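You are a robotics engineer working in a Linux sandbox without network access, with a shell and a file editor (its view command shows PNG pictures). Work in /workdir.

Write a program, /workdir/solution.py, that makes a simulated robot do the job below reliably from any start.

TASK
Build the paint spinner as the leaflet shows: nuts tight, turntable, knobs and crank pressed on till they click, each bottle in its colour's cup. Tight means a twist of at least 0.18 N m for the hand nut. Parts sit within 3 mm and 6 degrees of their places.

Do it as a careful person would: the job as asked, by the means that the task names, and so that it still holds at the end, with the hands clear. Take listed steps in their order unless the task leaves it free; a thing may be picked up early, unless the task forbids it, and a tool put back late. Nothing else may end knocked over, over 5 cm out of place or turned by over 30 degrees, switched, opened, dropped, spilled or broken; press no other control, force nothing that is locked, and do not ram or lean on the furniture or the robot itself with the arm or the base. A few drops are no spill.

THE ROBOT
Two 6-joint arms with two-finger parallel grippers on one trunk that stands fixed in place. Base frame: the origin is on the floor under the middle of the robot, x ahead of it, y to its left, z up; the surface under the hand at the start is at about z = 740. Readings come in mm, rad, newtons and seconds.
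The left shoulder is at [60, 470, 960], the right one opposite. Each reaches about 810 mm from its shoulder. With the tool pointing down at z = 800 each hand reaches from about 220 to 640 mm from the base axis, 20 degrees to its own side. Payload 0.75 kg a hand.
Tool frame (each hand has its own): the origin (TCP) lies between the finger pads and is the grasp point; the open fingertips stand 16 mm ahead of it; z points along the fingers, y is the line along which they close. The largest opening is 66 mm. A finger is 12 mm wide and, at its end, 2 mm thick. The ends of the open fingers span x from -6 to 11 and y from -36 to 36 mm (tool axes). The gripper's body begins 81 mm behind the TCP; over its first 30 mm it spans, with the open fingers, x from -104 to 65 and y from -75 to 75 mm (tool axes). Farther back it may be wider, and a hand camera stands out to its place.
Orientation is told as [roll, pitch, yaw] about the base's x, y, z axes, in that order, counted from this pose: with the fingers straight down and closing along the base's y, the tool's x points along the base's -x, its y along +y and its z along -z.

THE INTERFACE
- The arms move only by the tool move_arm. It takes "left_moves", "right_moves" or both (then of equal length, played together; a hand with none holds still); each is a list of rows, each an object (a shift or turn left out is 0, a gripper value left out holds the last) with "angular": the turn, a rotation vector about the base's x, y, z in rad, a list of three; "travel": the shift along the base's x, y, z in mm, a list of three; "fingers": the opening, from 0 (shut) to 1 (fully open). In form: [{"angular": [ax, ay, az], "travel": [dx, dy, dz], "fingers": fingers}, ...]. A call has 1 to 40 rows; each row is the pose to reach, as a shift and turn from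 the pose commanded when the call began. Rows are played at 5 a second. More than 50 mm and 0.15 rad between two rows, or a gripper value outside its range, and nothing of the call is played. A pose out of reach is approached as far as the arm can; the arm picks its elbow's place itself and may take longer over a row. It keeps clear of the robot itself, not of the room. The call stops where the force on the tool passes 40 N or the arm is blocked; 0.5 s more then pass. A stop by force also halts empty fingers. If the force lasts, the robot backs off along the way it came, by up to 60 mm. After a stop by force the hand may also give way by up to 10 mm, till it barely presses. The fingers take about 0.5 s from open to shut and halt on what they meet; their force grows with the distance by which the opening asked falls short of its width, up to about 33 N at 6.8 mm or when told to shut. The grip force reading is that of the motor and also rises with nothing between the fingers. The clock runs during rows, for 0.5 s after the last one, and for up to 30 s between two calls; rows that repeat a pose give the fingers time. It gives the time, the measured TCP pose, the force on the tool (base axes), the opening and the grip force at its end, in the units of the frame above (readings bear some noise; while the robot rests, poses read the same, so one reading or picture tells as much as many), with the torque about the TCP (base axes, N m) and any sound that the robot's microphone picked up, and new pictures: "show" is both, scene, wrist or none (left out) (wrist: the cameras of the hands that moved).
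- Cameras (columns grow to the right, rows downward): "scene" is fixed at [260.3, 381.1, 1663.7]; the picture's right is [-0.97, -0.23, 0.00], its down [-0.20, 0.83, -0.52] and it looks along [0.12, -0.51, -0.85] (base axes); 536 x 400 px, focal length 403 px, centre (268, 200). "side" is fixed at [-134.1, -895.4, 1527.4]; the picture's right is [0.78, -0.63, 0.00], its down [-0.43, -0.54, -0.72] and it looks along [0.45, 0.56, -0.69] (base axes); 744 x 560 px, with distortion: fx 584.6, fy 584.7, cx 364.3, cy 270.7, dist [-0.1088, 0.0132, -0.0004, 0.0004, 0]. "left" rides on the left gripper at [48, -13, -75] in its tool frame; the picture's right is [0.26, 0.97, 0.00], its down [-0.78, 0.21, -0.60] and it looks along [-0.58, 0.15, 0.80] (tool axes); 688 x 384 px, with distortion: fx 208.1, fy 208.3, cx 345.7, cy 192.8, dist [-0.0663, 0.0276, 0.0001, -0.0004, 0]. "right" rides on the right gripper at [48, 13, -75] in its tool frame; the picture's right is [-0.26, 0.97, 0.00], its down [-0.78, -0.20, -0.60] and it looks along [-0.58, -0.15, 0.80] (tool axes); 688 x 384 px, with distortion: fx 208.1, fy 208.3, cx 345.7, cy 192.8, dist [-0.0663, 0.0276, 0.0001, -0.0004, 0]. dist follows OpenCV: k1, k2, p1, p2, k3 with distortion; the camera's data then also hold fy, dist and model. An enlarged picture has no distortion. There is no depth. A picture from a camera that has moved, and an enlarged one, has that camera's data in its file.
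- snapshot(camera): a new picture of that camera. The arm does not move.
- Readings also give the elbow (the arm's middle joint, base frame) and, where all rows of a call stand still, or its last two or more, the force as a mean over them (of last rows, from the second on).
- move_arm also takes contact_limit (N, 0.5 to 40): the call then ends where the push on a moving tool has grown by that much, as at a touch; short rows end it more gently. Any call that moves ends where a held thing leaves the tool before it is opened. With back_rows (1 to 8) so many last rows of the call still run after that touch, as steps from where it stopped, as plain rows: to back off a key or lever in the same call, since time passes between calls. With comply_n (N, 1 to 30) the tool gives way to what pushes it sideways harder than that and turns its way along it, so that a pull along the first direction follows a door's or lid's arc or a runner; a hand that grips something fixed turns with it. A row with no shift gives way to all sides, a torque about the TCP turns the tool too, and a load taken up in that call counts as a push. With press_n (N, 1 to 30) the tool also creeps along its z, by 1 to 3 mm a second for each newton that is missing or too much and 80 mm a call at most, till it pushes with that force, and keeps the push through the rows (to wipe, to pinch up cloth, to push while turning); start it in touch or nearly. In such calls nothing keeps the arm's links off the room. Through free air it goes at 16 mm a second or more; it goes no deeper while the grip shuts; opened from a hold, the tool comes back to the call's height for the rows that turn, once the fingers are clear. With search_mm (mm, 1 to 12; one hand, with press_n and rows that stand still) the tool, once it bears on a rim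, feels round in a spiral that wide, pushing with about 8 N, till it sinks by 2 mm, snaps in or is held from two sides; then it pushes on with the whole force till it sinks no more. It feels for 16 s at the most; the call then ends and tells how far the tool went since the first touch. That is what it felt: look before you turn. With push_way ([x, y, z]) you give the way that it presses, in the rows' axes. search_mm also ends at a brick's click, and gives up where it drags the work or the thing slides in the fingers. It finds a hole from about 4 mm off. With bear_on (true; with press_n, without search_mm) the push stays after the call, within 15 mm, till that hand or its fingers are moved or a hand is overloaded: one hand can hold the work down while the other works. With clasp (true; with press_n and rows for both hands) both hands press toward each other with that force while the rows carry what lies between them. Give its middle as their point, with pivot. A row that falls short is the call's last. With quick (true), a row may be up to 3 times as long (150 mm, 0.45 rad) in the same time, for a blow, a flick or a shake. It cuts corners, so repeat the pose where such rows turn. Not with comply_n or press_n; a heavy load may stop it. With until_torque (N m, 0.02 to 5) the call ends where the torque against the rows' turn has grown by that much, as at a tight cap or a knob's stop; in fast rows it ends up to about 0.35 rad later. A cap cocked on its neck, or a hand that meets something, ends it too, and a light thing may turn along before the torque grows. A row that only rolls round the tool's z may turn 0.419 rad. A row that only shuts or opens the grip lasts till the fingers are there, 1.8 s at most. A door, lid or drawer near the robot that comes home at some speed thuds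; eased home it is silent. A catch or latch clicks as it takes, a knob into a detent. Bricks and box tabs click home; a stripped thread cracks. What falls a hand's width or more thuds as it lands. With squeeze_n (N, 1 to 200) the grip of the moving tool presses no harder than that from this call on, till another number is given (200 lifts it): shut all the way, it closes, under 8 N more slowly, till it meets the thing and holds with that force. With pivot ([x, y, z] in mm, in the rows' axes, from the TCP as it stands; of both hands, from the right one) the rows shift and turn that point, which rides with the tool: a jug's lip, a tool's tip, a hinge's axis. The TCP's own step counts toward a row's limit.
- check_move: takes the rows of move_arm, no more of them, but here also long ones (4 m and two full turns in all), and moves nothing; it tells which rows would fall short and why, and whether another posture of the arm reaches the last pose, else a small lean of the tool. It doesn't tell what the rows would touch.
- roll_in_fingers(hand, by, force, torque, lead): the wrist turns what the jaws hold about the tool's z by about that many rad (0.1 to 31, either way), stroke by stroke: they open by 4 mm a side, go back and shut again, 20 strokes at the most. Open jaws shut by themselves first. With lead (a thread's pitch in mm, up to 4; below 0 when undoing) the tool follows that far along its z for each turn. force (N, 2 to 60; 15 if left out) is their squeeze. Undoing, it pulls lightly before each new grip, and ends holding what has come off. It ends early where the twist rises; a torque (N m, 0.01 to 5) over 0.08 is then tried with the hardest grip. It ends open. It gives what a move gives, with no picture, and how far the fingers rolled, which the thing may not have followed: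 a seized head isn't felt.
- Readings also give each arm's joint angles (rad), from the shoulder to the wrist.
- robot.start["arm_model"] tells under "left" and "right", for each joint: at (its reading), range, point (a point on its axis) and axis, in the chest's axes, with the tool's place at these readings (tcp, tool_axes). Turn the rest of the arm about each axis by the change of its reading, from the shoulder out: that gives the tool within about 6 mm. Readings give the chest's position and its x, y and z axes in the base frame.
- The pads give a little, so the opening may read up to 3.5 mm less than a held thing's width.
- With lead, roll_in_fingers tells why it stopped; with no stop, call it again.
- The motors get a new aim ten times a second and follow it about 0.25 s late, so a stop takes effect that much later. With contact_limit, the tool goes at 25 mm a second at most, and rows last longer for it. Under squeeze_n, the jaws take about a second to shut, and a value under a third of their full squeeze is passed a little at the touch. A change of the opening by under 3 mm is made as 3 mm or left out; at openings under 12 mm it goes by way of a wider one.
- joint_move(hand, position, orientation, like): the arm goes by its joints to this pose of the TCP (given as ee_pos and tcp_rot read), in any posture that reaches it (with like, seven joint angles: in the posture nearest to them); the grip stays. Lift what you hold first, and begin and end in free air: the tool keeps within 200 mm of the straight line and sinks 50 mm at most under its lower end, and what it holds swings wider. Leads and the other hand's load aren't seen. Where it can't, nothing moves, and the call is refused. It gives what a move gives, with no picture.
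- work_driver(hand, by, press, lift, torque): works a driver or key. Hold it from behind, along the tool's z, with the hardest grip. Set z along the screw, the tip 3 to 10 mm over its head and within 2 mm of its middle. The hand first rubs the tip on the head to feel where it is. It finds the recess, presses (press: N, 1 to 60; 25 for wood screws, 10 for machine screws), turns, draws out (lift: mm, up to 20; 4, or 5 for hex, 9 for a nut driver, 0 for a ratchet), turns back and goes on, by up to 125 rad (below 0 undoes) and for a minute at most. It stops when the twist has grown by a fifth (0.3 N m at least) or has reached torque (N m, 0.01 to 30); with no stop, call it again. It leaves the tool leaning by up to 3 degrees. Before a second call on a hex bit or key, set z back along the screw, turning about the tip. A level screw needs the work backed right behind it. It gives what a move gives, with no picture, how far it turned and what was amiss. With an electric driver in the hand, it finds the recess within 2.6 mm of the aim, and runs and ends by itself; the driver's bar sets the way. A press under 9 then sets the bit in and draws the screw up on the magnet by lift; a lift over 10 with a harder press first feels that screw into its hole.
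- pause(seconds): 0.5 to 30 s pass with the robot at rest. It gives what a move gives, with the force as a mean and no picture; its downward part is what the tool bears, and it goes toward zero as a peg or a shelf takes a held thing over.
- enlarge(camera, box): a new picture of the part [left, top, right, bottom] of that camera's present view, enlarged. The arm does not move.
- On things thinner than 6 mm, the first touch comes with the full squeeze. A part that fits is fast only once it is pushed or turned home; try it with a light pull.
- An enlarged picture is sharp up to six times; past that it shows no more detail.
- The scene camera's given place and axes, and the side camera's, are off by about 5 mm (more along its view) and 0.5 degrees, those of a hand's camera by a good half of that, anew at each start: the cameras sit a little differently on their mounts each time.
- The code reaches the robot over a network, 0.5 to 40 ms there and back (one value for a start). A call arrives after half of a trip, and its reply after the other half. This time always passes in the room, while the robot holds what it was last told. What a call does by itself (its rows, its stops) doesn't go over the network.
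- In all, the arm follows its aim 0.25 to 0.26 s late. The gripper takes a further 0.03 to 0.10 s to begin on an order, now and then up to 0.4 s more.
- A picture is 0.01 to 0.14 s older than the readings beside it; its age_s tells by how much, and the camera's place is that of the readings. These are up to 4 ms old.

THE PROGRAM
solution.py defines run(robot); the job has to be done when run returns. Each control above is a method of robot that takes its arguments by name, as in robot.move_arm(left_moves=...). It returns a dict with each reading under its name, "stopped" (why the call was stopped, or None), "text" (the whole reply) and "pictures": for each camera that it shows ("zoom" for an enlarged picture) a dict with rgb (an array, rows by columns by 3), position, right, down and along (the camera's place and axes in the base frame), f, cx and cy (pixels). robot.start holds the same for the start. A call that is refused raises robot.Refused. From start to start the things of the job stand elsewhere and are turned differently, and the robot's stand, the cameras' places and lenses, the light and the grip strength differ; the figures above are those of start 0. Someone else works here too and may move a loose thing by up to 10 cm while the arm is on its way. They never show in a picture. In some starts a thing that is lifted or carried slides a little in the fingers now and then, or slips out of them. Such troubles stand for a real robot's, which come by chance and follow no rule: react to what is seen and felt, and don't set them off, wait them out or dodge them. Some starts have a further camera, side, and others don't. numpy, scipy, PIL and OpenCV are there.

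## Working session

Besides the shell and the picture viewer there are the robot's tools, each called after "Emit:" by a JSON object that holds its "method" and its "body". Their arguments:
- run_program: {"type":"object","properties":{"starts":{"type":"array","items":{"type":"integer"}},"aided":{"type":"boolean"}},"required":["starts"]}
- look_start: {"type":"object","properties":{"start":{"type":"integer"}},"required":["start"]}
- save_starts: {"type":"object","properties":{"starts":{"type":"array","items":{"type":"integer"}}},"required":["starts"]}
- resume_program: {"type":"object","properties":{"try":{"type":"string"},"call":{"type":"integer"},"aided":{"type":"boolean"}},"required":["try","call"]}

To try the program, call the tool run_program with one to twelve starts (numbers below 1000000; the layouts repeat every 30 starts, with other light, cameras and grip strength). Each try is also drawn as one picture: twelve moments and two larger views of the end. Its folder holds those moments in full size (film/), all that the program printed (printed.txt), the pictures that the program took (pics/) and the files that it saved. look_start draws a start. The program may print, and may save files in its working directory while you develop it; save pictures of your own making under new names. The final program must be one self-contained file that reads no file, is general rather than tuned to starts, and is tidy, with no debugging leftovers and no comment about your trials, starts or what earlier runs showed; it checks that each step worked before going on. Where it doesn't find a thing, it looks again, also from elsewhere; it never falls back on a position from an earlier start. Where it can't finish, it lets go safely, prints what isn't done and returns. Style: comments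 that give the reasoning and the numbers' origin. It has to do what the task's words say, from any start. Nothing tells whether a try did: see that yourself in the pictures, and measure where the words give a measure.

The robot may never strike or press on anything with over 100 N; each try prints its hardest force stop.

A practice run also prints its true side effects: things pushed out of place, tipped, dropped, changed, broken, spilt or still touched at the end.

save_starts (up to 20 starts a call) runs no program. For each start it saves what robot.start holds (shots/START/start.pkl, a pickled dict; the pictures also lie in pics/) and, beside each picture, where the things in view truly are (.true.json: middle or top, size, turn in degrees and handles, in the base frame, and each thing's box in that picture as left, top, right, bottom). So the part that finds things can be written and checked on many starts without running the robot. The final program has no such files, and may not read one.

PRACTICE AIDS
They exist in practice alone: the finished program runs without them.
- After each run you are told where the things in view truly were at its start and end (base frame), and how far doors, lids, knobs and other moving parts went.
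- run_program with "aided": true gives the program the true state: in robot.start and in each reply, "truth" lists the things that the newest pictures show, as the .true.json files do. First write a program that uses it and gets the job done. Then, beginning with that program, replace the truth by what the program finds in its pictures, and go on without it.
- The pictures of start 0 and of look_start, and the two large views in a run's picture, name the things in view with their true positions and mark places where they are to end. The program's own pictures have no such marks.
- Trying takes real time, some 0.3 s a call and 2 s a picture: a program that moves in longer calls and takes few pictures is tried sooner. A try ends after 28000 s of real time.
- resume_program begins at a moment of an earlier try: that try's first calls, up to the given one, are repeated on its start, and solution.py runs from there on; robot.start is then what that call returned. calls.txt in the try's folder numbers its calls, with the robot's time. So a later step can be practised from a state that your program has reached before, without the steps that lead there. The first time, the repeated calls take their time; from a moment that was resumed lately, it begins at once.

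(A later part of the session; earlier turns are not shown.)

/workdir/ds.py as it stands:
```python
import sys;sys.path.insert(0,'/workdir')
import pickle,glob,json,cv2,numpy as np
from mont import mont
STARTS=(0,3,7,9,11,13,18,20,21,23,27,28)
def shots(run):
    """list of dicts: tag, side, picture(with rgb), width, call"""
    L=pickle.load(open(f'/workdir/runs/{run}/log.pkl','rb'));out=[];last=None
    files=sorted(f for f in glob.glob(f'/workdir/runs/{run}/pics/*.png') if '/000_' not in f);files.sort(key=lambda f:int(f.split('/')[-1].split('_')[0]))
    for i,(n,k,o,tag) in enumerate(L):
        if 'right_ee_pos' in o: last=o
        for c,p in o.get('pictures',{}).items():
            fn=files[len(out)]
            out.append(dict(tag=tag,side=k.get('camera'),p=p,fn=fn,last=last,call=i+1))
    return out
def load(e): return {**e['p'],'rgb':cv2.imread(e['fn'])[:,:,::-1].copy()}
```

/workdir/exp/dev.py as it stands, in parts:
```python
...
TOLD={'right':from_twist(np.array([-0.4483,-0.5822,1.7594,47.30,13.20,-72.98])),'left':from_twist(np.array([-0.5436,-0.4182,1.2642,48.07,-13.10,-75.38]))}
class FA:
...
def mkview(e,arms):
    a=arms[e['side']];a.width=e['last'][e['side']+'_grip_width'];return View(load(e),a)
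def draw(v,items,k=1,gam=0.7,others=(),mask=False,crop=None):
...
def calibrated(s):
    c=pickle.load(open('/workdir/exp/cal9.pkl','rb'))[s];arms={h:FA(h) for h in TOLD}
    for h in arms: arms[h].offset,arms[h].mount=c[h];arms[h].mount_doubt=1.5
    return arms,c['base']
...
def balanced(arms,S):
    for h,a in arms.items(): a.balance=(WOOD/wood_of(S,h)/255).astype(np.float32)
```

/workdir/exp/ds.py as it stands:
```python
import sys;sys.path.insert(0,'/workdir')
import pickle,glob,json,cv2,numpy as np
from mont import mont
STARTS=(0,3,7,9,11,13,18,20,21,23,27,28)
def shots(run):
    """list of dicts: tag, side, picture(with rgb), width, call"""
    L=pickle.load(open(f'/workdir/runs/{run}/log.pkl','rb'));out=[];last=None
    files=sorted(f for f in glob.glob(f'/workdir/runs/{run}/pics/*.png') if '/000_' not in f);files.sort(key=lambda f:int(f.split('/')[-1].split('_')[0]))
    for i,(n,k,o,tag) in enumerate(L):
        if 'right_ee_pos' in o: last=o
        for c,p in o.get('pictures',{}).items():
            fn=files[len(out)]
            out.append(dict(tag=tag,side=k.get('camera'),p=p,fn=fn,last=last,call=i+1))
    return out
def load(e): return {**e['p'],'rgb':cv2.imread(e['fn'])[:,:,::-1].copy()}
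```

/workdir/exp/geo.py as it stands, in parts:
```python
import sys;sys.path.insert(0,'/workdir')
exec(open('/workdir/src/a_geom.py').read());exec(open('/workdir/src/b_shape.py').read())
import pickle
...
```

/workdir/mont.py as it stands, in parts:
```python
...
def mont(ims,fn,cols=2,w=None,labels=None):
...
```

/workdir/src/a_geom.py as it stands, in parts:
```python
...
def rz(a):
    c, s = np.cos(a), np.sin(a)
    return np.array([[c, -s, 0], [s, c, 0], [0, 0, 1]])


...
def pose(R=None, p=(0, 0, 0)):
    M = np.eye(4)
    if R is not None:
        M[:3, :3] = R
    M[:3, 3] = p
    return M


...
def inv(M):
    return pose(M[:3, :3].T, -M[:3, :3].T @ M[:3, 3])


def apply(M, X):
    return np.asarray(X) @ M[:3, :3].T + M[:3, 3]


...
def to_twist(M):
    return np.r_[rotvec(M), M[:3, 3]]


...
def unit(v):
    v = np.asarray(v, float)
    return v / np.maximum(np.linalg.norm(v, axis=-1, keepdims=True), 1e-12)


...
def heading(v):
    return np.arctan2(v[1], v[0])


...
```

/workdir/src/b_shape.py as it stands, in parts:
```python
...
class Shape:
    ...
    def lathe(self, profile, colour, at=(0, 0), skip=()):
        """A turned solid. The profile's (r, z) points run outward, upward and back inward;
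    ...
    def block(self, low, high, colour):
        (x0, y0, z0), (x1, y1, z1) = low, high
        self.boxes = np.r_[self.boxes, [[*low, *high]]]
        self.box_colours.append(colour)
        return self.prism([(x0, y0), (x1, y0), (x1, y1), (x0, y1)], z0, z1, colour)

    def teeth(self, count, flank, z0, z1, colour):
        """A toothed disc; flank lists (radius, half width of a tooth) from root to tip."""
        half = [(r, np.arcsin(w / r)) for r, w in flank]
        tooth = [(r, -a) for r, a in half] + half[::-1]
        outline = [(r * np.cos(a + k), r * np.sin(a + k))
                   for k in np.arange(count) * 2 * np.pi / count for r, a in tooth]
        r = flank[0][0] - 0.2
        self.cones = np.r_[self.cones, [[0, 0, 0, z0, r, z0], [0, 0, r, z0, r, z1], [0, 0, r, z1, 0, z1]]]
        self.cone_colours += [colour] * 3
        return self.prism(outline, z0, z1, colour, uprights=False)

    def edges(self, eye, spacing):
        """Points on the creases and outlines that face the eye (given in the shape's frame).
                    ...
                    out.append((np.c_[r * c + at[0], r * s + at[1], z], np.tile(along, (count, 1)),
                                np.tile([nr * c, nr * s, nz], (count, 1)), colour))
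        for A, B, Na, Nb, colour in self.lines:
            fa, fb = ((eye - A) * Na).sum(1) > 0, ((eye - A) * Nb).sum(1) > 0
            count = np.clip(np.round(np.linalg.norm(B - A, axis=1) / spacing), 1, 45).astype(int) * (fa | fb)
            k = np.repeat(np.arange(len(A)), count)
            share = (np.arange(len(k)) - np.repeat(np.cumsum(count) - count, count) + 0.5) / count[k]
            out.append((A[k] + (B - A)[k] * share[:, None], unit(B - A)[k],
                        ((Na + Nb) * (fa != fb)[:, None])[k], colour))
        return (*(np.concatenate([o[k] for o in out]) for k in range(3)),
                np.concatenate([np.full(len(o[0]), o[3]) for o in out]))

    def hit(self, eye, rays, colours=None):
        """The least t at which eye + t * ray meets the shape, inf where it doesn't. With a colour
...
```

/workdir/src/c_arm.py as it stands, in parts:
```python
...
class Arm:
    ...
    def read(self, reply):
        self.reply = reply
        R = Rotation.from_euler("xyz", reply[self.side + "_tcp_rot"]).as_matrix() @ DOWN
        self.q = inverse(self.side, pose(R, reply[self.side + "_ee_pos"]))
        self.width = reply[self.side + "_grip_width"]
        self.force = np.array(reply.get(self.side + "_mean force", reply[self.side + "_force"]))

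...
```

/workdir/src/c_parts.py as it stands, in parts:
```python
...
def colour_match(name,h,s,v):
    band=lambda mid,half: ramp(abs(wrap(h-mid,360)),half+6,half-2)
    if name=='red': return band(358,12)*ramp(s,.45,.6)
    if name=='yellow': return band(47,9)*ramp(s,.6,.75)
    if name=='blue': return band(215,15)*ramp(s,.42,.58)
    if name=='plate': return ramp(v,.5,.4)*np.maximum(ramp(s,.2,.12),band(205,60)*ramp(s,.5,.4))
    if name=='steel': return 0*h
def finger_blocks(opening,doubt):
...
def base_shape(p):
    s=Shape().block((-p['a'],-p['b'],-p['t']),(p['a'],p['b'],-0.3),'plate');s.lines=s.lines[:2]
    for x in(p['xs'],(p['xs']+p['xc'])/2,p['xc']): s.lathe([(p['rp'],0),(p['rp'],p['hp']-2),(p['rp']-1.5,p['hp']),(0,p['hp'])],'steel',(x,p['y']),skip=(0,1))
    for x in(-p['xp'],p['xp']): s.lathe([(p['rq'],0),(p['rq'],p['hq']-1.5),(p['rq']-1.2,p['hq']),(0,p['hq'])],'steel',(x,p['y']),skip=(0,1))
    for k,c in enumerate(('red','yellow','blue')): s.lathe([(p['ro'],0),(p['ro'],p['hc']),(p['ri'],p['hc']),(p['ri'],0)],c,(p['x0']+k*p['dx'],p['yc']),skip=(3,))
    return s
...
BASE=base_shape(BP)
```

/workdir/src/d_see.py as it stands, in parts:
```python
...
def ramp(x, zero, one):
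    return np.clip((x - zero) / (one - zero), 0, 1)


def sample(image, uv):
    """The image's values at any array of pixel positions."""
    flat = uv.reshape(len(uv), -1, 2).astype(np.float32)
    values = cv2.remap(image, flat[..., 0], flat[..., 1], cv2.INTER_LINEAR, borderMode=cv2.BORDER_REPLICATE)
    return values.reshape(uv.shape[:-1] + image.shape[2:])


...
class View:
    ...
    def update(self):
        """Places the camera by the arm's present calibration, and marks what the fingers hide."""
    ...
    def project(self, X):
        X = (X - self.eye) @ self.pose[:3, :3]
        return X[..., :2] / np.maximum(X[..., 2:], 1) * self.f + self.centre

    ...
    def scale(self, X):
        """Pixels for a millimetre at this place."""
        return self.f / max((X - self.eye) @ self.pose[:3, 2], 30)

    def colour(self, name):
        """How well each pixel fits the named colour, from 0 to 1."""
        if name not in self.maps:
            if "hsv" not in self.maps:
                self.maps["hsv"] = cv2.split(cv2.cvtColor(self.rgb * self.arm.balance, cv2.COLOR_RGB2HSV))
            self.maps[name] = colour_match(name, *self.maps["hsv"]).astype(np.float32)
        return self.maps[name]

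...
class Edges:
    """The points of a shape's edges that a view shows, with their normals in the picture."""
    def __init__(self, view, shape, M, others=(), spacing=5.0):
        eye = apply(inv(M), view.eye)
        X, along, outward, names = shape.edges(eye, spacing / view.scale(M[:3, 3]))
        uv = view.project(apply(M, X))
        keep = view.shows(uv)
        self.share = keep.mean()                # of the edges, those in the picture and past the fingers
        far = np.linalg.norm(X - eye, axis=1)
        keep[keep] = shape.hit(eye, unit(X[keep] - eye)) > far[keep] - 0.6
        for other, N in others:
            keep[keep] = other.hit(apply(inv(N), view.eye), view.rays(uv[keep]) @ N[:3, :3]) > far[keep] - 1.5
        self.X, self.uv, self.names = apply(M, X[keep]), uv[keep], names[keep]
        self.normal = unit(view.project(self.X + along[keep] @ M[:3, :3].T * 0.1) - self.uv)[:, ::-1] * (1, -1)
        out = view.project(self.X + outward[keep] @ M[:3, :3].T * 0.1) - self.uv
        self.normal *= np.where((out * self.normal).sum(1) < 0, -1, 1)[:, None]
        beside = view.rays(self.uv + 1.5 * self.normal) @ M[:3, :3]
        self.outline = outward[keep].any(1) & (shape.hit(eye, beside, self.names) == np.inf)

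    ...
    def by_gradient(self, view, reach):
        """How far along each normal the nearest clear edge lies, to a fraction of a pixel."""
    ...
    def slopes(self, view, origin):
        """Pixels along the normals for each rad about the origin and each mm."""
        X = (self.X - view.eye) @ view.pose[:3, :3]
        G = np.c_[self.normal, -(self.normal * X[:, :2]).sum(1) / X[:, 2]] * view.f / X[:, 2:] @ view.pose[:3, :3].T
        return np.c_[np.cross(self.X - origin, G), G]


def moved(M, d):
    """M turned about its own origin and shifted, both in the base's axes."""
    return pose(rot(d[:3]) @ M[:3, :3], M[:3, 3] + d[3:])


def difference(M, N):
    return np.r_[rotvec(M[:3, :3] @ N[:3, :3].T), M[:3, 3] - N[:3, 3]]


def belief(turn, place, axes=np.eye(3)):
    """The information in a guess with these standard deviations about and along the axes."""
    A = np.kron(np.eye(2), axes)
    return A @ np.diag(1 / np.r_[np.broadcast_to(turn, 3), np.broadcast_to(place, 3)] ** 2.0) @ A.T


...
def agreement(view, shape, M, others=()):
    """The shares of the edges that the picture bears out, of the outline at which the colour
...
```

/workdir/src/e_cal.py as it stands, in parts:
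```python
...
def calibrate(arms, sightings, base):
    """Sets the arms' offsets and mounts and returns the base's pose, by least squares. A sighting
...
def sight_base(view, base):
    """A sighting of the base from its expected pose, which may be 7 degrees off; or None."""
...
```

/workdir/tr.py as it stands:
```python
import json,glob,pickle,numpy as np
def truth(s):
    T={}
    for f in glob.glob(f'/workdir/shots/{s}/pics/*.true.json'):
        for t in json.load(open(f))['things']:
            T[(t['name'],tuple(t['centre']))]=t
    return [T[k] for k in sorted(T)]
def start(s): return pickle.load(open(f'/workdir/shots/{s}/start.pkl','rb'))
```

View /workdir/v/a.jpg

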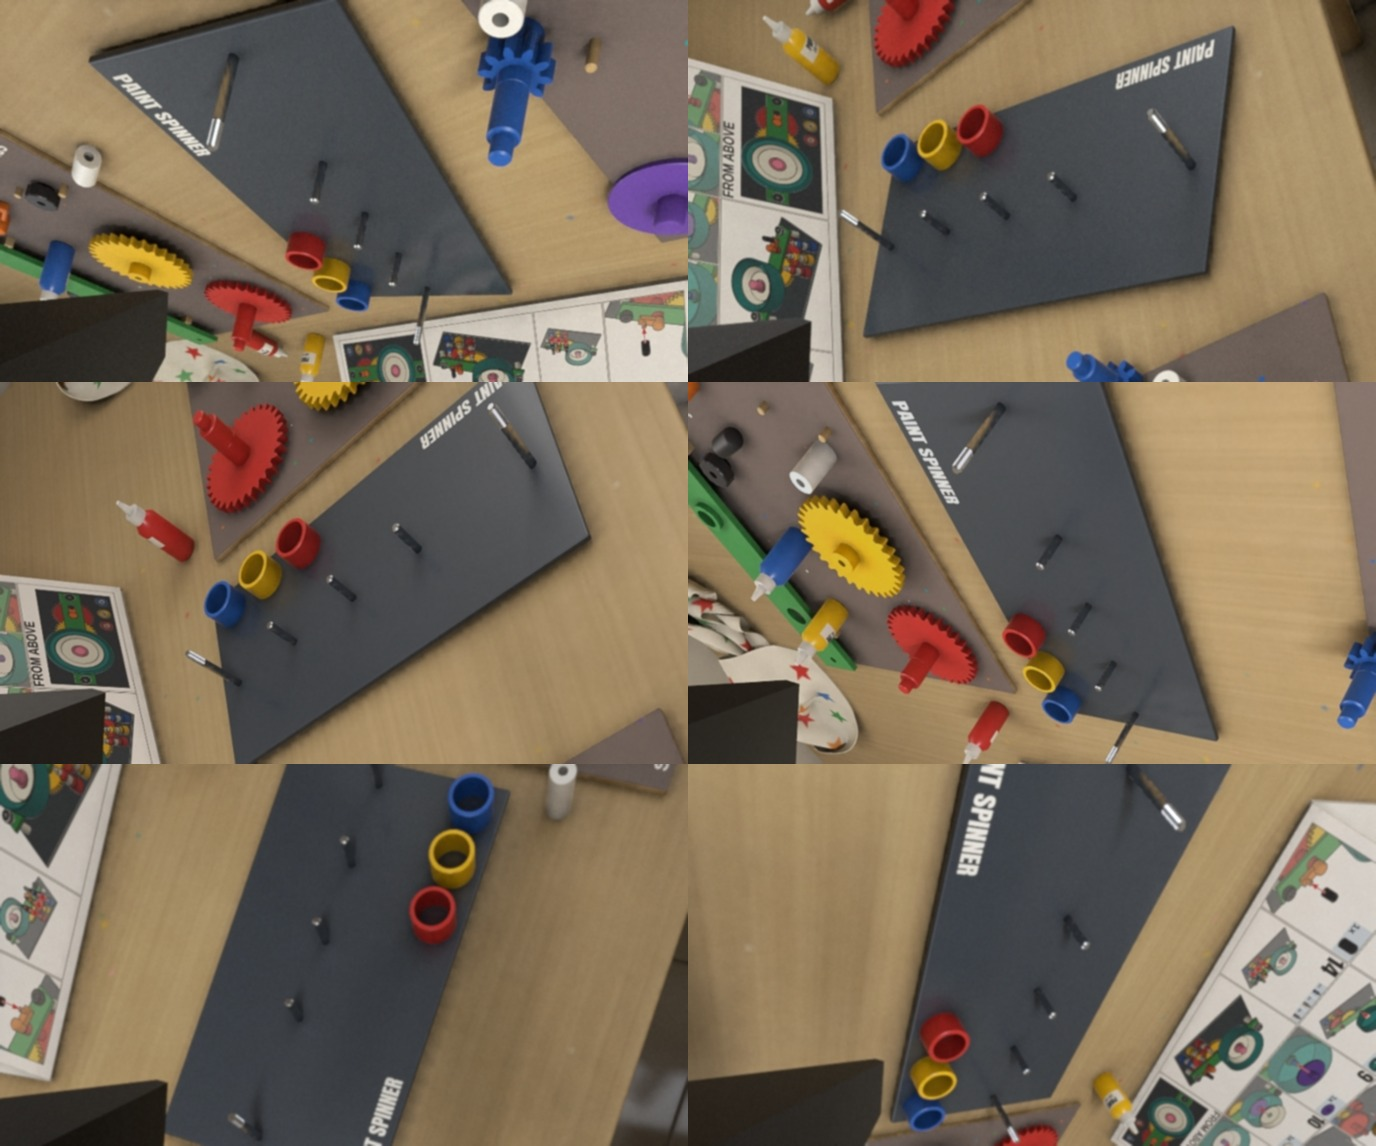

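```bash
cd /workdir && python3 - <<'EOF'
s=open('src/c_parts.py').read()
s=s.replace("return ramp(v,.5,.4)*np.maximum(ramp(s,.2,.12),band(205,60)*ramp(s,.5,.4))","return ramp(v,.68,.6)*ramp(v,.15,.2)*ramp(s*np.cos(np.radians(h-218)),-.06,0)*ramp(s,.35,.25)")
s=s.replace("(-p['a'],-p['b'],-p['t']),(p['a'],p['b'],-0.3),'plate');s.lines=s.lines[:2]","(-p['a'],-p['b'],-0.4),(p['a'],p['b'],-0.3),'plate');s.lines=s.lines[:1]")
open('src/c_parts.py','w').write(s)
EOF
cat > exp/h4.py <<'EOF'
from dev import *
out={}
for s in STARTS:
    t0=time.time();S=shots(f'009_start{s}');arms={h:FA(h) for h in TOLD};balanced(arms,S);b=[t for t in truth(s) if t['name']=='spinner base'][0]
    base=B0=pose(rz(np.radians(b['yaw'])),b['centre'][:2]+[748]);sights=[];Q=[];V=[]
    for e in S:
        if e['tag']!='cal': continue
        v=mkview(e,arms);V.append(v);r=sight_base(v,base)
        if r is None: continue
        sights.append(r);base,mis,sd=calibrate(list(arms.values()),sights,base)
    m1=mis
    for p in range(2):
        sights=[];Q=[]
        for a in arms.values(): a.mount_doubt=2
        for v in V:
            v.update();r=sight_base(v,base)
            if r is None: Q.append('-');continue
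            Q.append('%d/%d'%tuple(np.array(agreement(v,BASE,v.pose@r[1])[:2])*10));sights.append(r)
        base,mis,sd=calibrate(list(arms.values()),sights,base)
    print(s,' '.join(Q),'%.1fs'%(time.time()-t0));print('   mis',m1.astype(int),mis.astype(int),'base',difference(base,B0)[2:5]*(57.3,1,1))
    if s in(0,):
      for h,a in arms.items(): print('   ',h,a.offset*1e3,to_twist(inv(a.told_mount)@a.mount)*([1e3]*3+[1]*3))
      print('   sd',sd*(([1e3]*9+[1]*3)*2+[1e3,1,1]))
    out[s]={**{h:(a.offset,a.mount) for h,a in arms.items()},'base':base,'balance':{h:a.balance for h,a in arms.items()},'sights':[(e[0].arm.side,e[0].q,e[1],e[2]) for e in sights]}
pickle.dump(out,open('exp/cal9.pkl','wb'))
EOF
sed -i "s/arms\[h\].mount_doubt=1.5/arms[h].mount_doubt=1.5;arms[h].balance=c['balance'][h]/" exp/dev.py
python3 exp/h4.py
```

```text
0 8/5 9/5 8/4 8/6 9/5 9/5 9/6 8/5 9/5 8/5 - - - 8/4 - - - 9/4 - 8/4 6.7s
   mis [1 2 5 1 5 2 1 3 2 1 0 0 0] [1 2 5 1 5 2 1 3 2 1 0 0 0] base [-0.33 -1.43  1.79]
    right [-10.81   3.17  -2.11  33.76  11.22 -20.32] [ 3.    2.56  1.63 -0.34 -2.52 -1.37]
    left [ -1.59  -1.2    9.17   3.11  -4.25 -15.78] [-1.77 -0.83 -1.31  1.65 -0.39  0.34]
   sd [ 5.62  1.72  2.31  0.78  1.27  6.55  0.92  3.59  4.8   0.44  0.34  0.38  4.91 11.24 13.69  8.2   7.1  13.53  2.15  3.68  4.83  0.65  1.74  2.27  5.27  1.08  2.11]
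3 8/5 8/4 9/4 8/5 9/4 8/5 9/4 8/5 9/4 8/5 - - - 8/4 - - - 9/4 - - 6.7s
   mis [0 2 4 1 2 4 1 3 6 1 0 0] [0 2 4 1 2 3 1 3 6 1 0 0] base [-0.25  0.18  2.62]
7 8/5 - 8/4 8/5 9/4 8/4 9/4 8/4 8/4 8/6 6/4 - - 8/4 7/4 8/4 - - - - 6.9s
   mis [ 2  9  3  5  4  2  3 14  1 30 10  4 18] [ 2  8  3  5  4  2  4 13  1 31 11  4 15] base [ 0.02 -0.05  5.49]
9 9/5 6/4 6/4 8/6 9/5 8/4 9/6 8/6 8/4 8/6 - 8/4 - 7/5 8/4 6/4 - 7/4 - 6/4 6.5s
   mis [  4 102 152   0   6   3   1   4   3   1  54   4  18   4  13   2   8] [  4 117 160   1   5   3   2   4   3   1   6   1   8  17   1   6] base [-0.04  0.58 -1.04]
11 - - - 8/4 - 8/4 8/4 8/4 - 8/4 8/4 8/4 8/4 7/5 8/4 8/4 - 9/5 - 8/4 6.4s
   mis [3 5 6 5 0 7 2 5 1 8 3 2 0] [3 4 6 5 0 7 2 5 1 8 3 1 0] base [-0.78  0.22 -8.14]
13 8/4 6/4 8/4 8/5 8/4 8/4 9/4 8/5 8/4 8/5 6/4 8/4 - 9/5 9/4 8/4 - 9/4 - - 6.4s
   mis [  3 240   3   1   9   4   5   2  10   3 347   7   2   3   3   2] [  3 239   3   1   9   4   6   2   9   3  55   8   2   3   3   1] base [-0.58 -5.02 -3.55]
18 7/4 8/5 8/4 8/5 6/4 8/5 8/4 8/5 - 8/5 8/4 9/4 9/4 8/5 8/4 9/4 - 8/5 8/4 8/4 6.1s
   mis [35  5  3  1 13  7  5  8  3  1  1  6  4  1  3 13  7  0] [40  5  2  1 18  2  8  7  3  2  1  7  4  1  3 14  7  0] base [-0.74 -5.95 -4.55]
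20 9/5 8/4 9/5 8/6 9/5 8/4 9/5 8/5 9/4 9/6 6/4 7/4 8/4 8/5 8/4 7/4 - 9/4 - 5/4 6.3s
   mis [ 3  3  2  3  5  1  2  4  2 21  9  2  9 98  6] [  3   0   3   1   4   4   2   1   5   2  37   7  16   5  17  53  12 215] base [ 0.94 -3.33  4.97]
21 9/5 6/5 8/5 8/6 8/4 8/4 9/5 8/6 9/4 8/6 6/4 - - 8/5 8/4 8/4 - - - - 6.4s
   mis [  1 209   5   1   9   4   2   0   9   1  48   6   2   4] [  1 201   5   1   9   4   2   0   9   2  53   6   2   4] base [0.66 0.01 4.  ]
23 8/4 8/5 8/4 8/6 8/4 8/5 8/5 - 8/5 - - - 8/4 - - - 8/4 - - 6.2s
   mis [2 3 1 0 7 1 3 3 1 3] [1 3 1 1 7 1 5 2 1 3] base [ -0.44   6.82 -10.9 ]
27 7/4 9/4 - 8/4 8/4 - 8/4 8/5 - 8/5 - 9/4 8/4 8/6 8/4 9/5 - 9/4 - 8/4 6.3s
   mis [58  8  6  5  6 22  9  2  6  4 12  3  1  5] [17 13  1  6  4 15  6  2  9  4  5  2  1  3] base [0.71 1.31 1.02]
28 8/5 8/5 8/4 7/6 7/4 8/5 7/5 8/5 9/4 8/5 - 8/4 8/4 8/4 - - - 9/4 - 8/4 6.3s
   mis [ 3  0  2  2 20  3  2  3  5  1  4  2  4  0  1] [ 3  0  1  2 16  3  2  2  6  1  1  1  4  0  1] base [-0.13  1.85 -1.22]
```

```bash
cd /workdir && cat > exp/h5.py <<'EOF'
from dev import *
ims=[]
for s,idx in((0,(10,)),(13,(1,)),(9,(2,))):
    arms,base=calibrated(s);S=[e for e in shots(f'009_start{s}') if e['tag']=='cal']
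    for i in idx:
        v=mkview(S[i],arms);M,_=fit([v],BASE,base,belief(0.1,25));ims.append(draw(v,[(BASE,M)],1,mask=True));ims.append(np.dstack([(v.colour('plate')*255).astype(np.uint8)]*3));print(agreement(v,BASE,M))
mont(ims,'v/a.jpg',2)
EOF
python3 exp/h5.py
```

```text
(np.float32(0.7838803), np.float32(0.36213058), np.float64(0.9981884057971014))
(np.float32(0.6158157), np.float32(0.4654757), np.float64(0.7599243856332704))
(np.float32(0.6346355), np.float32(0.49835423), np.float64(0.9330855018587361))
```

View /workdir/v/a.jpg

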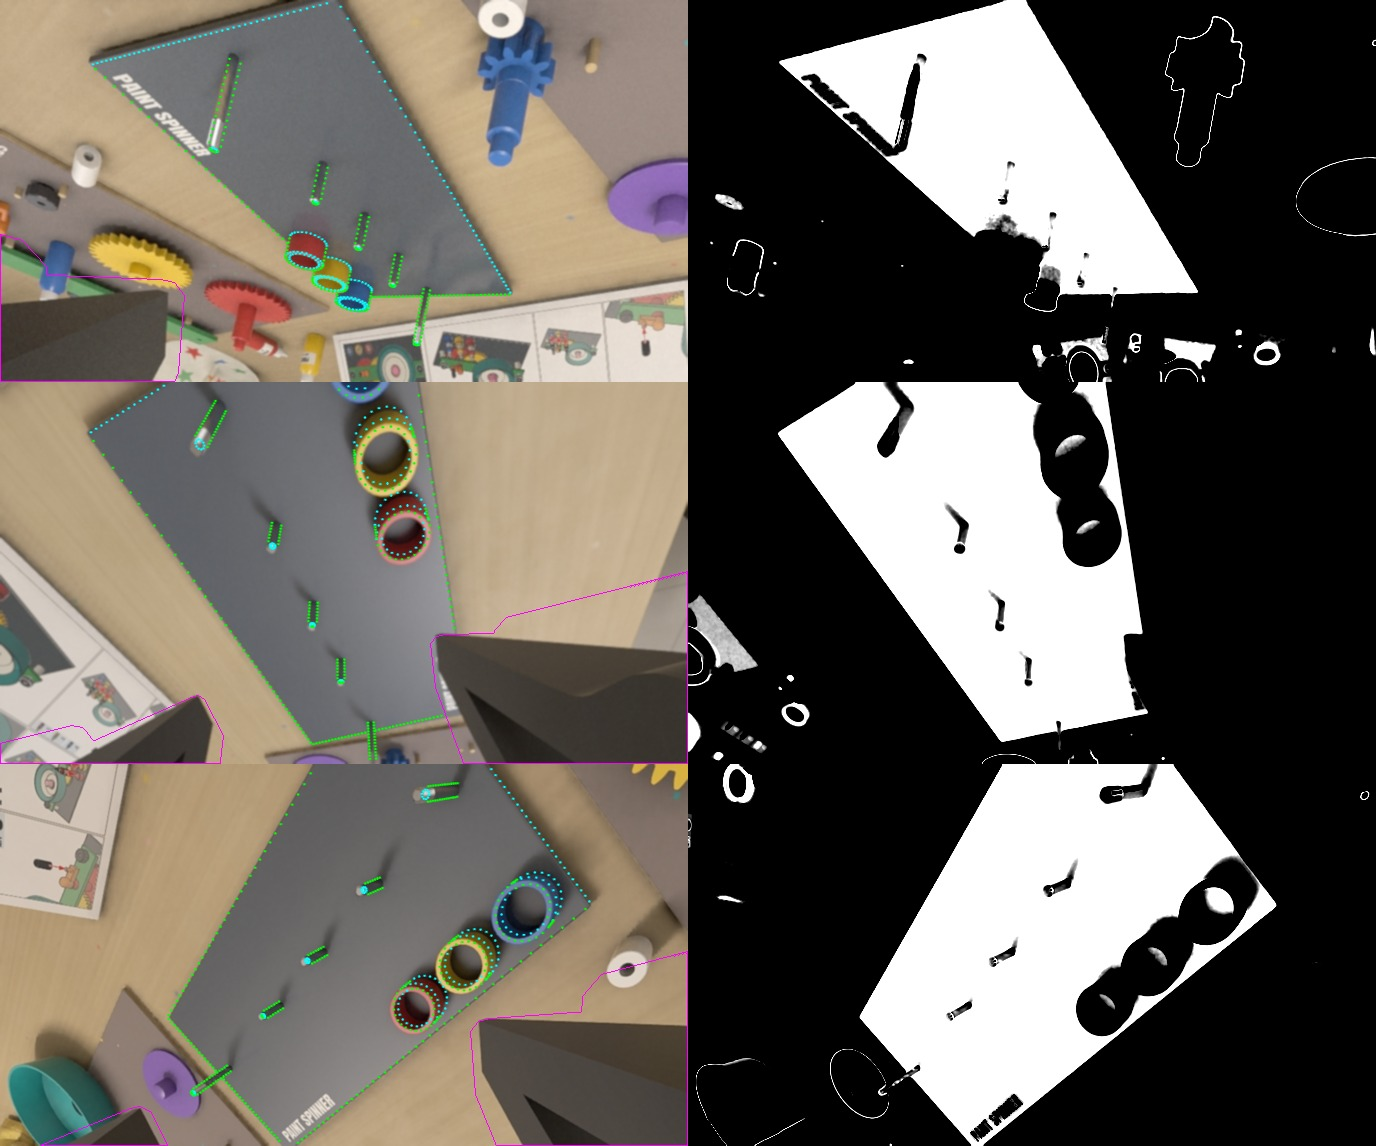

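```bash
cd /workdir && python3 - <<'EOF'
s=open('src/b_shape.py').read()
s=s.replace('''    def teeth(self''','''    def sheet(self, half_x, half_y, colour):
        """A level rectangle at z = 0, of which only the top shows its colour."""
        self.block((-half_x, -half_y, -0.4), (half_x, half_y, -0.3), colour)
        A, B, side, up, _ = self.lines[-3]
        self.lines[-3:] = [(A, B, up + 0.01 * side, 0.01 * side - up, colour)]
        return self

    def teeth(self''')
s=s.replace("((Na + Nb) * (fa != fb)[:, None])[k], colour))","(unit(Na + Nb) * (fa != fb)[:, None])[k], colour))")
open('src/b_shape.py','w').write(s)
s=open('src/c_parts.py').read()
s=s.replace("Shape().block((-p['a'],-p['b'],-0.4),(p['a'],p['b'],-0.3),'plate');s.lines=s.lines[:1]","Shape().sheet(p['a'],p['b'],'plate')")
s=s.replace("band(358,12)*ramp(s,.45,.6)","band(358,12)*ramp(s,.28,.4)").replace("band(47,9)*ramp(s,.6,.75)","band(49,8)*ramp(s,.45,.58)").replace("band(215,15)*ramp(s,.42,.58)","band(215,15)*ramp(s,.3,.42)")
open('src/c_parts.py','w').write(s)
s=open('src/d_see.py').read()
s=s.replace("self.outline = outward[keep].any(1) & (shape.hit(eye, beside, self.names) == np.inf)","self.outline = outward[keep].any(1) & (self.names != \"steel\") & (shape.hit(eye, beside, self.names) == np.inf)")
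open('src/d_see.py','w').write(s)
EOF
python3 exp/h4.py
```

```text
0 8/7 8/8 8/7 8/8 9/8 9/8 9/8 8/7 9/7 8/7 8/8 8/8 8/8 8/7 7/7 8/7 8/8 9/8 8/8 7/7 5.6s
   mis [ 1  2  5  1  5  1  1  3  3  1  2  8  2  2 13 11  4  2  4 33] [ 1  2  5  2  5  1  1  3  3  0  3 11  3  8  8  9  4  4  4 40] base [-0.32 -1.63  2.39]
    right [ -9.32   3.09  -2.18  33.77  11.15 -19.09] [ 3.05  2.59  1.68 -0.32 -2.56 -1.33]
    left [ -2.77   3.29  -0.89   5.86   3.64 -18.23] [-0.95 -0.36 -0.8   0.81 -0.35  0.79]
   sd [2.23 1.72 2.31 0.78 1.27 6.34 0.92 3.59 4.8  0.44 0.34 0.38 0.84 2.92 2.89 1.07 0.79 6.12 0.77 3.59 4.78 0.44 0.55 1.   1.02 0.54 0.85]
3 8/7 8/7 9/7 8/7 9/7 7/7 9/7 8/7 9/7 8/6 8/7 8/7 9/8 8/7 8/7 9/7 8/7 9/7 5/5 8/7 5.6s
   mis [  0   2   5   1   3  28   1   2   5   1   2   3   3   4   4   4   2   1 300   1] [  0   2   4   1   3  27   1   2   5   1   2   3   3   4   4   4   2   1 409   1] base [-0.6   1.89 -0.64]
7 8/7 8/6 8/8 8/7 9/8 8/7 9/7 8/7 8/7 8/7 8/7 8/8 8/8 8/7 8/8 8/8 8/7 9/6 7/6 8/7 5.7s
   mis [ 5  5 14  6 13  3  6  4 16  1  3  1  7  9  6  7  4  9  6  2] [ 6  4 14  4 12  3  6  5 16  2  3  1  6  9  6  7  4  9  6  2] base [-0.33  2.62 -0.06]
9 9/8 9/8 9/8 8/8 8/8 8/8 9/8 8/8 8/8 8/9 7/8 8/8 8/8 8/8 8/8 8/8 7/7 8/8 7/8 8/8 5.5s
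   mis [3 2 2 2 5 4 2 3 5 1 2 2 1 4 2 3 1 2 3 2] [2 2 2 2 5 5 2 3 6 4 2 2 1 4 2 3 1 2 3 2] base [-0.31  2.12 -3.24]
11 8/5 7/6 7/5 8/7 8/7 8/7 8/7 8/7 8/6 8/7 8/8 8/8 8/8 7/8 8/8 8/8 8/7 9/8 8/7 8/8 5.6s
   mis [ 2  2  2  2  7  5  9  3  5  1 11  3  7  3  8  5  4  2 13  1] [ 2  1  1  2  6  4  9  4  6  2 12  3  7  2  8  5  4  2 13  1] base [-0.73  0.64 -6.35]
13 8/7 8/8 8/8 8/7 8/7 8/7 9/7 8/6 8/7 8/7 8/8 9/7 9/8 9/7 9/8 8/8 8/8 9/7 8/6 8/7 5.6s
   mis [ 4  5  4  2 11  3  7  1 11  3  1  0  6  1  0  4  3  5  1  7] [ 4  5  4  2 10  3  7  1 11  3  1  0  7  1  0  4  3  4  1  7] base [-0.71 -3.77 -5.45]
18 7/8 8/7 8/7 8/7 8/8 8/7 8/8 8/6 9/8 8/7 8/8 9/8 9/9 8/8 8/8 9/8 9/8 8/8 8/8 8/8 5.3s
   mis [ 1  4  2  0  3  3 14  3  2  2  1  5  3  6  0  1  3  1  5  0] [25  3  3  1  4  5 14  3  3  2  1  4  5  6  0  1  3  1  5  0] base [-0.75 -5.63 -3.74]
20 9/8 8/8 9/8 8/8 9/8 8/8 9/8 8/8 9/8 9/8 8/9 9/8 8/8 8/8 8/9 8/9 8/8 9/8 7/7 8/8 5.7s
   mis [ 5  0  3  2  4  5  2  3  5  1  4  1 11  3  3 10  1  2 17  6] [ 5  0  3  2  4  5  2  3  5  1  3  1 10  2  4 10  1  2 16  6] base [ 0.67 -1.39  2.5 ]
21 9/8 8/9 8/8 8/8 8/8 8/8 9/8 8/8 9/8 8/8 8/7 8/7 8/7 8/7 8/8 8/8 8/7 9/6 7/6 8/6 5.6s
   mis [ 2  0  7  1 14  3  3  2 13  1 15  5  6  3  2  4  2  6  5 17] [ 2  0  7  1 15  3  3  2 14  1  3  5  6  2  3  4  2  5  6 14] base [0.46 2.36 0.19]
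23 8/8 8/7 8/8 8/7 9/8 8/7 8/7 8/7 9/7 6/7 7/7 7/7 8/6 7/7 7/7 7/7 7/6 7/7 7/6 5.2s
   mis [ 8  4  3  1  9  2  4 11  5  6 48  7  2  3  1 11 12  2  2] [ 8  7  2  1  8  2  5 11  4  7 20  8  2  4  1 11 14  2  2] base [-0.    2.64 -2.71]
27 9/7 9/6 8/7 8/7 8/7 9/6 9/8 8/8 9/8 8/7 8/6 9/6 8/7 8/8 9/8 9/8 8/5 9/6 - 8/7 5.4s
   mis [ 4  9 11  4  4  5  4  5  7 10  9  5 13  5  1  2  3  2  7] [ 3  9 11  5  3  4  4  4  6  9 10  5 12  5  0  2  4  2  7] base [ 0.62 -1.69  1.89]
28 8/7 8/7 8/7 7/7 9/7 8/7 9/8 8/7 9/7 8/6 8/8 8/8 8/8 8/8 8/8 8/8 7/8 9/7 8/7 8/8 5.5s
   mis [1 0 1 2 4 4 0 3 3 1 0 8 2 3 6 5 5 0 1 0] [ 1  0  2  2  4  4  0  3  3  1  0  8  3  3  6 11  5  0  1  0] base [-0.17  1.12  0.33]
```

```bash
cd /workdir
cat >> exp/dev.py <<'EOF'
_C={}
def closeups(tag,starts=STARTS):
    """(start, view, truth thing) for each close-up of this part"""
    out=[]
    for s in starts:
        if s not in _C: _C[s]=(calibrated(s),shots(f'009_start{s}'),truth(s))
        (arms,base),S,T=_C[s]
        for e in S:
            if e['tag']==tag:
                v=mkview(e,arms);c=[t for t in T if t['name']==tag]
                t=min(c,key=lambda t:np.linalg.norm(v.project(np.array(t['centre'],float))-v.size/2)) if c else None
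                out.append((s,v,t))
    return out
def cut(v,X,half,px=340,gam=0.8):
    c=v.project(np.array(X,float));h=half*v.scale(np.array(X,float));k=px/2/h
    im=(np.clip(v.rgb*v.arm.balance,0,1)**gam*255).astype(np.uint8)
    return cv2.warpAffine(im,np.array([[k,0,px/2-k*c[0]],[0,k,px/2-k*c[1]]]),(px,px),flags=cv2.INTER_CUBIC)
EOF
cat > exp/p1.py <<'EOF'
from dev import *
ims=[]
for tag,half in(('crank gear',60),('double gear',60),('spindle gear',42)):
    C=closeups(tag,(0,3,9,11));print(tag,len(C),C[0][2])
    for s,v,t in [C[i] for i in(1,2,5,len(C)-1)]: ims.append(cut(v,t['centre'],half,380))
mont(ims,'v/a.jpg',4)
EOF
python3 exp/p1.py
```

```text
crank gear 12 {'name': 'crank gear', 'centre': [482.0, -549.0, 776.0], 'size': [95.0, 94.0, 60.0], 'yaw': -98.0, 'tilt': 0, 'foot_top_z': [746.0, 806.0], 'box': [-403, -16, -51, 119]}
double gear 12 {'name': 'double gear', 'centre': [364.0, -532.0, 762.0], 'size': [95.0, 94.0, 33.0], 'yaw': -98.0, 'tilt': 0, 'foot_top_z': [746.0, 779.0], 'box': [-1208, -488, -214, 2]}
spindle gear 12 {'name': 'spindle gear', 'centre': [406.0, -94.0, 778.0], 'size': [34.0, 35.0, 64.0], 'yaw': -11.0, 'tilt': 0, 'foot_top_z': [746.0, 810.0], 'box': [214, 117, 242, 138]}
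```

View /workdir/v/a.jpg

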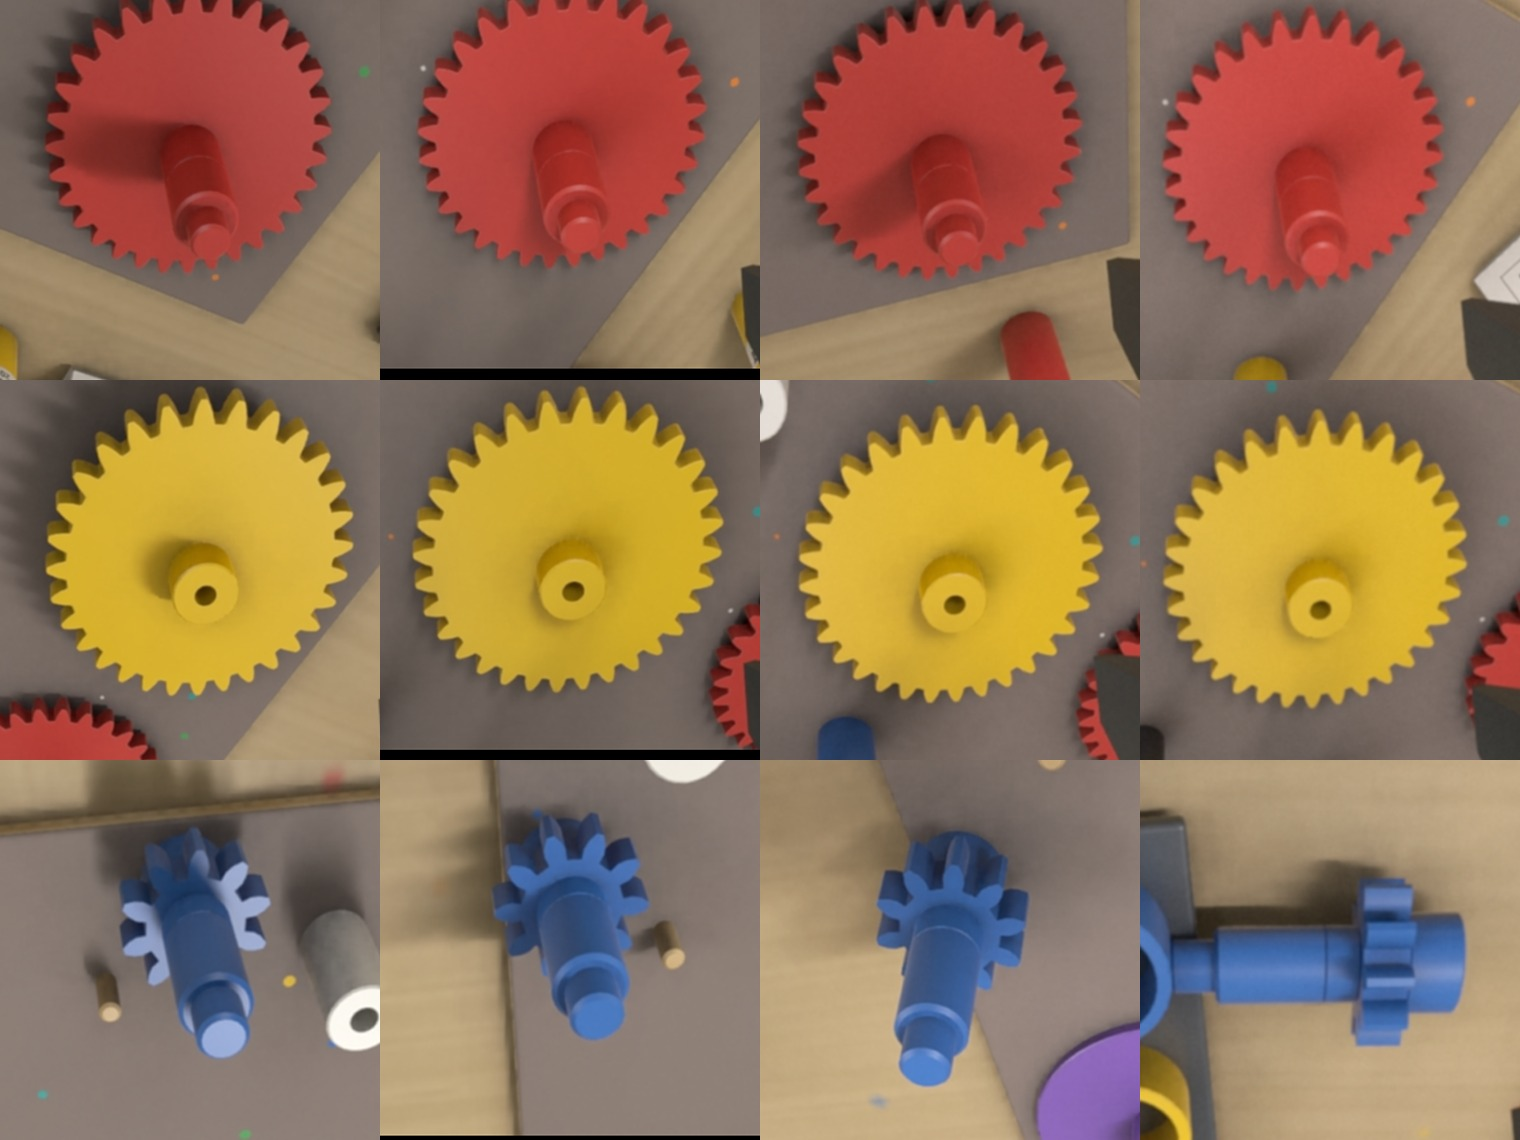

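```bash
cd /workdir && cat >> exp/dev.py <<'EOF'
from scipy.spatial import cKDTree
REST=belief((0.004,0.004,1),(30,30,0.5))
def refine(build,p,items,names,rounds=5,L=3):
    """items: [view,M,guess,prior]; joint refinement of dimensions and poses"""
    for rd in range(rounds):
        sh=build(p);H=np.eye(len(names))/2.**2;g=np.zeros(len(names));alt=[build({**p,k:p[k]+0.01}) for k in names];back=[]
        for it in items:
            v,M,G,prior=it[:4];oth=it[4] if len(it)>4 else ()
            G=G.copy()
            M,_=fit([v],sh,M,prior,(L,),oth,guess=G);it[1]=M;E=Edges(v,sh,M,oth,spacing=4)
            if len(E.X)<8: back.append(None);continue
            r,w=E.by_gradient(v,L);w=w/(1+(r/(0.4*L))**2)**2/0.7**2/max(w.sum()/100,1);eye=apply(inv(M),v.eye);X=apply(inv(M),E.X);D=[]
            for a in alt:
                XB=a.edges(eye,4/v.scale(M[:3,3]))[0];dd,j=cKDTree(XB).query(X);Y=np.where(dd[:,None]<0.05,XB[j],X)
                D.append(((v.project(apply(M,Y))-E.uv)*E.normal).sum(1)/0.01)
            D=np.array(D).T;J=E.slopes(v,M[:3,3]);A=J.T@(J*w[:,None])+prior;B=J.T@(D*w[:,None]);c=J.T@(w*r)-prior@difference(M,G)
            H+=D.T@(D*w[:,None])-B.T@np.linalg.solve(A,B);g+=D.T@(w*r)-B.T@np.linalg.solve(A,c);back.append((A,B,c))
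        d=np.linalg.solve(H,g)
        for it,b in zip(items,back):
            if b: it[1]=moved(it[1],np.linalg.solve(b[0],b[2]-b[1]@d))
        p={**p,**{k:p[k]+x for k,x in zip(names,d)}}
    sd=np.sqrt(np.diag(np.linalg.inv(H)))
    print(','.join('%s=%.2f'%(k,p[k])+('?' if s>0.2 else '') for k,s in zip(names,sd)),' agree',np.mean([agreement(it[0],sh,it[1]) for it in items],0))
    return p
def phase(v,sh,M,count,steps=8):
    c=[M@pose(rz(k*2*np.pi/count/steps)) for k in range(steps)];return max(c,key=lambda N:sum(agreement(v,sh,N)[:2]))
def sheetof(items,sh,idx,half,z,px=380,fn='v/a.jpg',cols=4):
    ims=[]
    for i in idx:
        v,M=items[i][:2];k=px/2/half/v.scale(M[:3,3]);ims.append(cv2.resize(draw(v,[(sh,M)],k,0.8,crop=(half,z)),(px,px)))
    if fn: mont(ims,fn,cols)
    return ims
EOF
cat > exp/p2.py <<'EOF'
from dev import *
for tag,z,r in(('crank gear',754,45),('double gear',767,45),('spindle gear',768,14)):
    for s,v,t in closeups(tag,(0,3))[::2]:
        a=np.arange(720)*np.pi/360;best=[]
        for dx in range(-8,9,2):
          for dy in range(-8,9,2):
            X=np.c_[t['centre'][0]+dx+r*np.cos(a),t['centre'][1]+dy+r*np.sin(a),z+0*a];F=abs(np.fft.rfft(sample(v.rgb,v.project(X))@[1,0,-1]))[6:60];best.append((F.max(),F.argmax()+6,dx,dy))
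        print(tag,max(best))
EOF
python3 exp/p2.py
```

```text
crank gear (np.float64(20033.22839220594), np.int64(30), -2, 2)
crank gear (np.float64(16195.082244362899), np.int64(30), -2, 2)
crank gear (np.float64(12693.113360407177), np.int64(30), 2, -2)
double gear (np.float64(29725.788049508414), np.int64(30), -2, 2)
double gear (np.float64(19770.259410051403), np.int64(30), -2, 4)
double gear (np.float64(29512.022848737197), np.int64(30), 0, -2)
spindle gear (np.float64(14879.452970430699), np.int64(10), -2, 2)
spindle gear (np.float64(12270.059355278358), np.int64(10), -4, 2)
spindle gear (np.float64(12990.980106515057), np.int64(10), 4, -2)
```

```bash
cd /workdir && python3 - <<'EOF'
s=open('src/c_parts.py').read()
s=s.replace("    if name=='steel'","""    if name=='green': return band(125,22)*ramp(s,.25,.38)
    if name=='teal': return band(175,14)*ramp(s,.25,.38)
    if name=='purple': return band(268,16)*ramp(s,.2,.32)
    if name=='pink': return band(338,14)*ramp(s,.14,.22)*ramp(v,.4,.5)
    if name=='orange': return band(24,7)*ramp(s,.5,.62)
    if name=='white': return ramp(s,.2,.13)*ramp(v,.5,.62)
    if name=='black': return ramp(v,.36,.27)*ramp(s,.3,.2)
    if name=='steel'""")
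open('src/c_parts.py','w').write(s)
EOF
cat > exp/p3.py <<'EOF'
from dev import *
def items_for(tag,sh,count=0,starts=STARTS,z=746,rest=REST):
    out=[]
    for s,v,t in closeups(tag,starts):
        if t['tilt']>1 or abs(t['foot_top_z'][0]-z)>0.6: continue
        G=pose(None,t['centre'][:2]+[z]);M,_=fit([v],sh,G,rest,(24,12,6,6))
        if count: M=phase(v,sh,M,count);G=M.copy();G[:3,:3]=rz(heading(M[:3,0]));G[2,3]=z
        M,_=fit([v],sh,M,rest,(4,4,3),guess=G);out.append([v,M,G,rest])
    return out
def wheel(p): return [(p['r0'],p['w0']),(p['r1'],p['w1']),(p['r2'],p['w2'])]
def crank(p): return Shape().teeth(30,wheel(p),p['z0'],p['z1'],'red').lathe([(p['rs'],p['z1']),(p['rs'],p['zs']-.6),(p['rs']-.6,p['zs']),(p['rt'],p['zs']),(p['rt'],p['zt']-.8),(p['rt']-.8,p['zt']),(0,p['zt'])],'red')
def double(p): return Shape().teeth(30,wheel(p),p['z0'],p['z1'],'yellow').lathe([(p['rs'],p['z1']),(p['rs'],p['zs']),(p['rb'],p['zs']),(p['rb'],p['z1'])],'yellow',skip=(3,))
def spindle(p): return Shape().teeth(10,wheel(p),p['z0'],p['z1'],'blue').lathe([(0,0),(p['rf'],0),(p['rf'],p['z0'])],'blue',skip=(2,)).lathe([(p['rs'],p['z1']),(p['rs'],p['zs']-.6),(p['rs']-.6,p['zs']),(p['rt'],p['zs']),(p['rt'],p['zt']-.8),(p['rt']-.8,p['zt']),(0,p['zt'])],'blue')
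if __name__=='__main__':
    ims=[];st=(0,3,7,9,18,27)
    for tag,b,p,n,half,z in(('crank gear',crank,dict(r0=41.3,w0=2.7,r1=45,w1=2,r2=47.5,w2=.8,z0=0,z1=8,rs=8.5,zs=50,rt=5.5,zt=60),30,58,15),
                     ('double gear',double,dict(r0=41.3,w0=2.7,r1=45,w1=2,r2=47.5,w2=.8,z0=13,z1=21,rs=9,zs=33,rb=3),30,58,20),
                     ('spindle gear',spindle,dict(r0=11.3,w0=2,r1=15,w1=2,r2=17.5,w2=.7,z0=12,z1=22,rs=8,zs=53,rt=5.5,zt=64,rf=10),10,38,35)):
        I=items_for(tag,b(p),n,st);print(tag,len(I));p=refine(b,p,I,[k for k in p if k!='r1'],5,4);p=refine(b,p,I,[k for k in p if k!='r1'],3,2)
        ims+=sheetof(I,b(p),(1,2,8),half,z,480,None)
    mont(ims,'v/a.jpg',3)
EOF
time python3 exp/p3.py
```

```text
crank gear 18
r0=41.73,w0=3.13,w1=2.17,r2=47.44,w2=0.82,z0=0.90?,z1=8.27?,rs=9.22,zs=49.47?,rt=5.96,zt=58.64?  agree [0.73 0.58 0.99]
r0=41.79,w0=3.13,w1=2.21,r2=47.51,w2=0.83,z0=0.51?,z1=7.91?,rs=9.25,zs=49.32?,rt=6.01,zt=58.23?  agree [0.74 0.58 0.99]
double gear 18
r0=41.50,w0=3.10,w1=2.10,r2=47.32,w2=0.82,z0=13.02?,z1=20.54?,rs=9.81,zs=32.19?,rb=3.18  agree [0.84 0.7  1.  ]
r0=41.66,w0=3.10,w1=2.18,r2=47.49,w2=0.85,z0=12.12?,z1=19.71?,rs=9.89,zs=31.26?,rb=3.19  agree [0.84 0.69 1.  ]
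spindle gear 18
r0=11.63,w0=2.16,w1=2.29,r2=17.45,w2=0.84,z0=11.91,z1=21.74,rs=7.93,zs=53.42,rt=5.42,zt=63.67,rf=10.39  agree [0.85 0.65 1.  ]
r0=11.64,w0=2.16,w1=2.29,r2=17.47,w2=0.84,z0=11.69,z1=21.56,rs=7.94,zs=53.27,rt=5.41,zt=63.52,rf=10.49  agree [0.85 0.65 1.  ]
real	0m10.284s
user	0m10.231s
sys	0m0.320s
```

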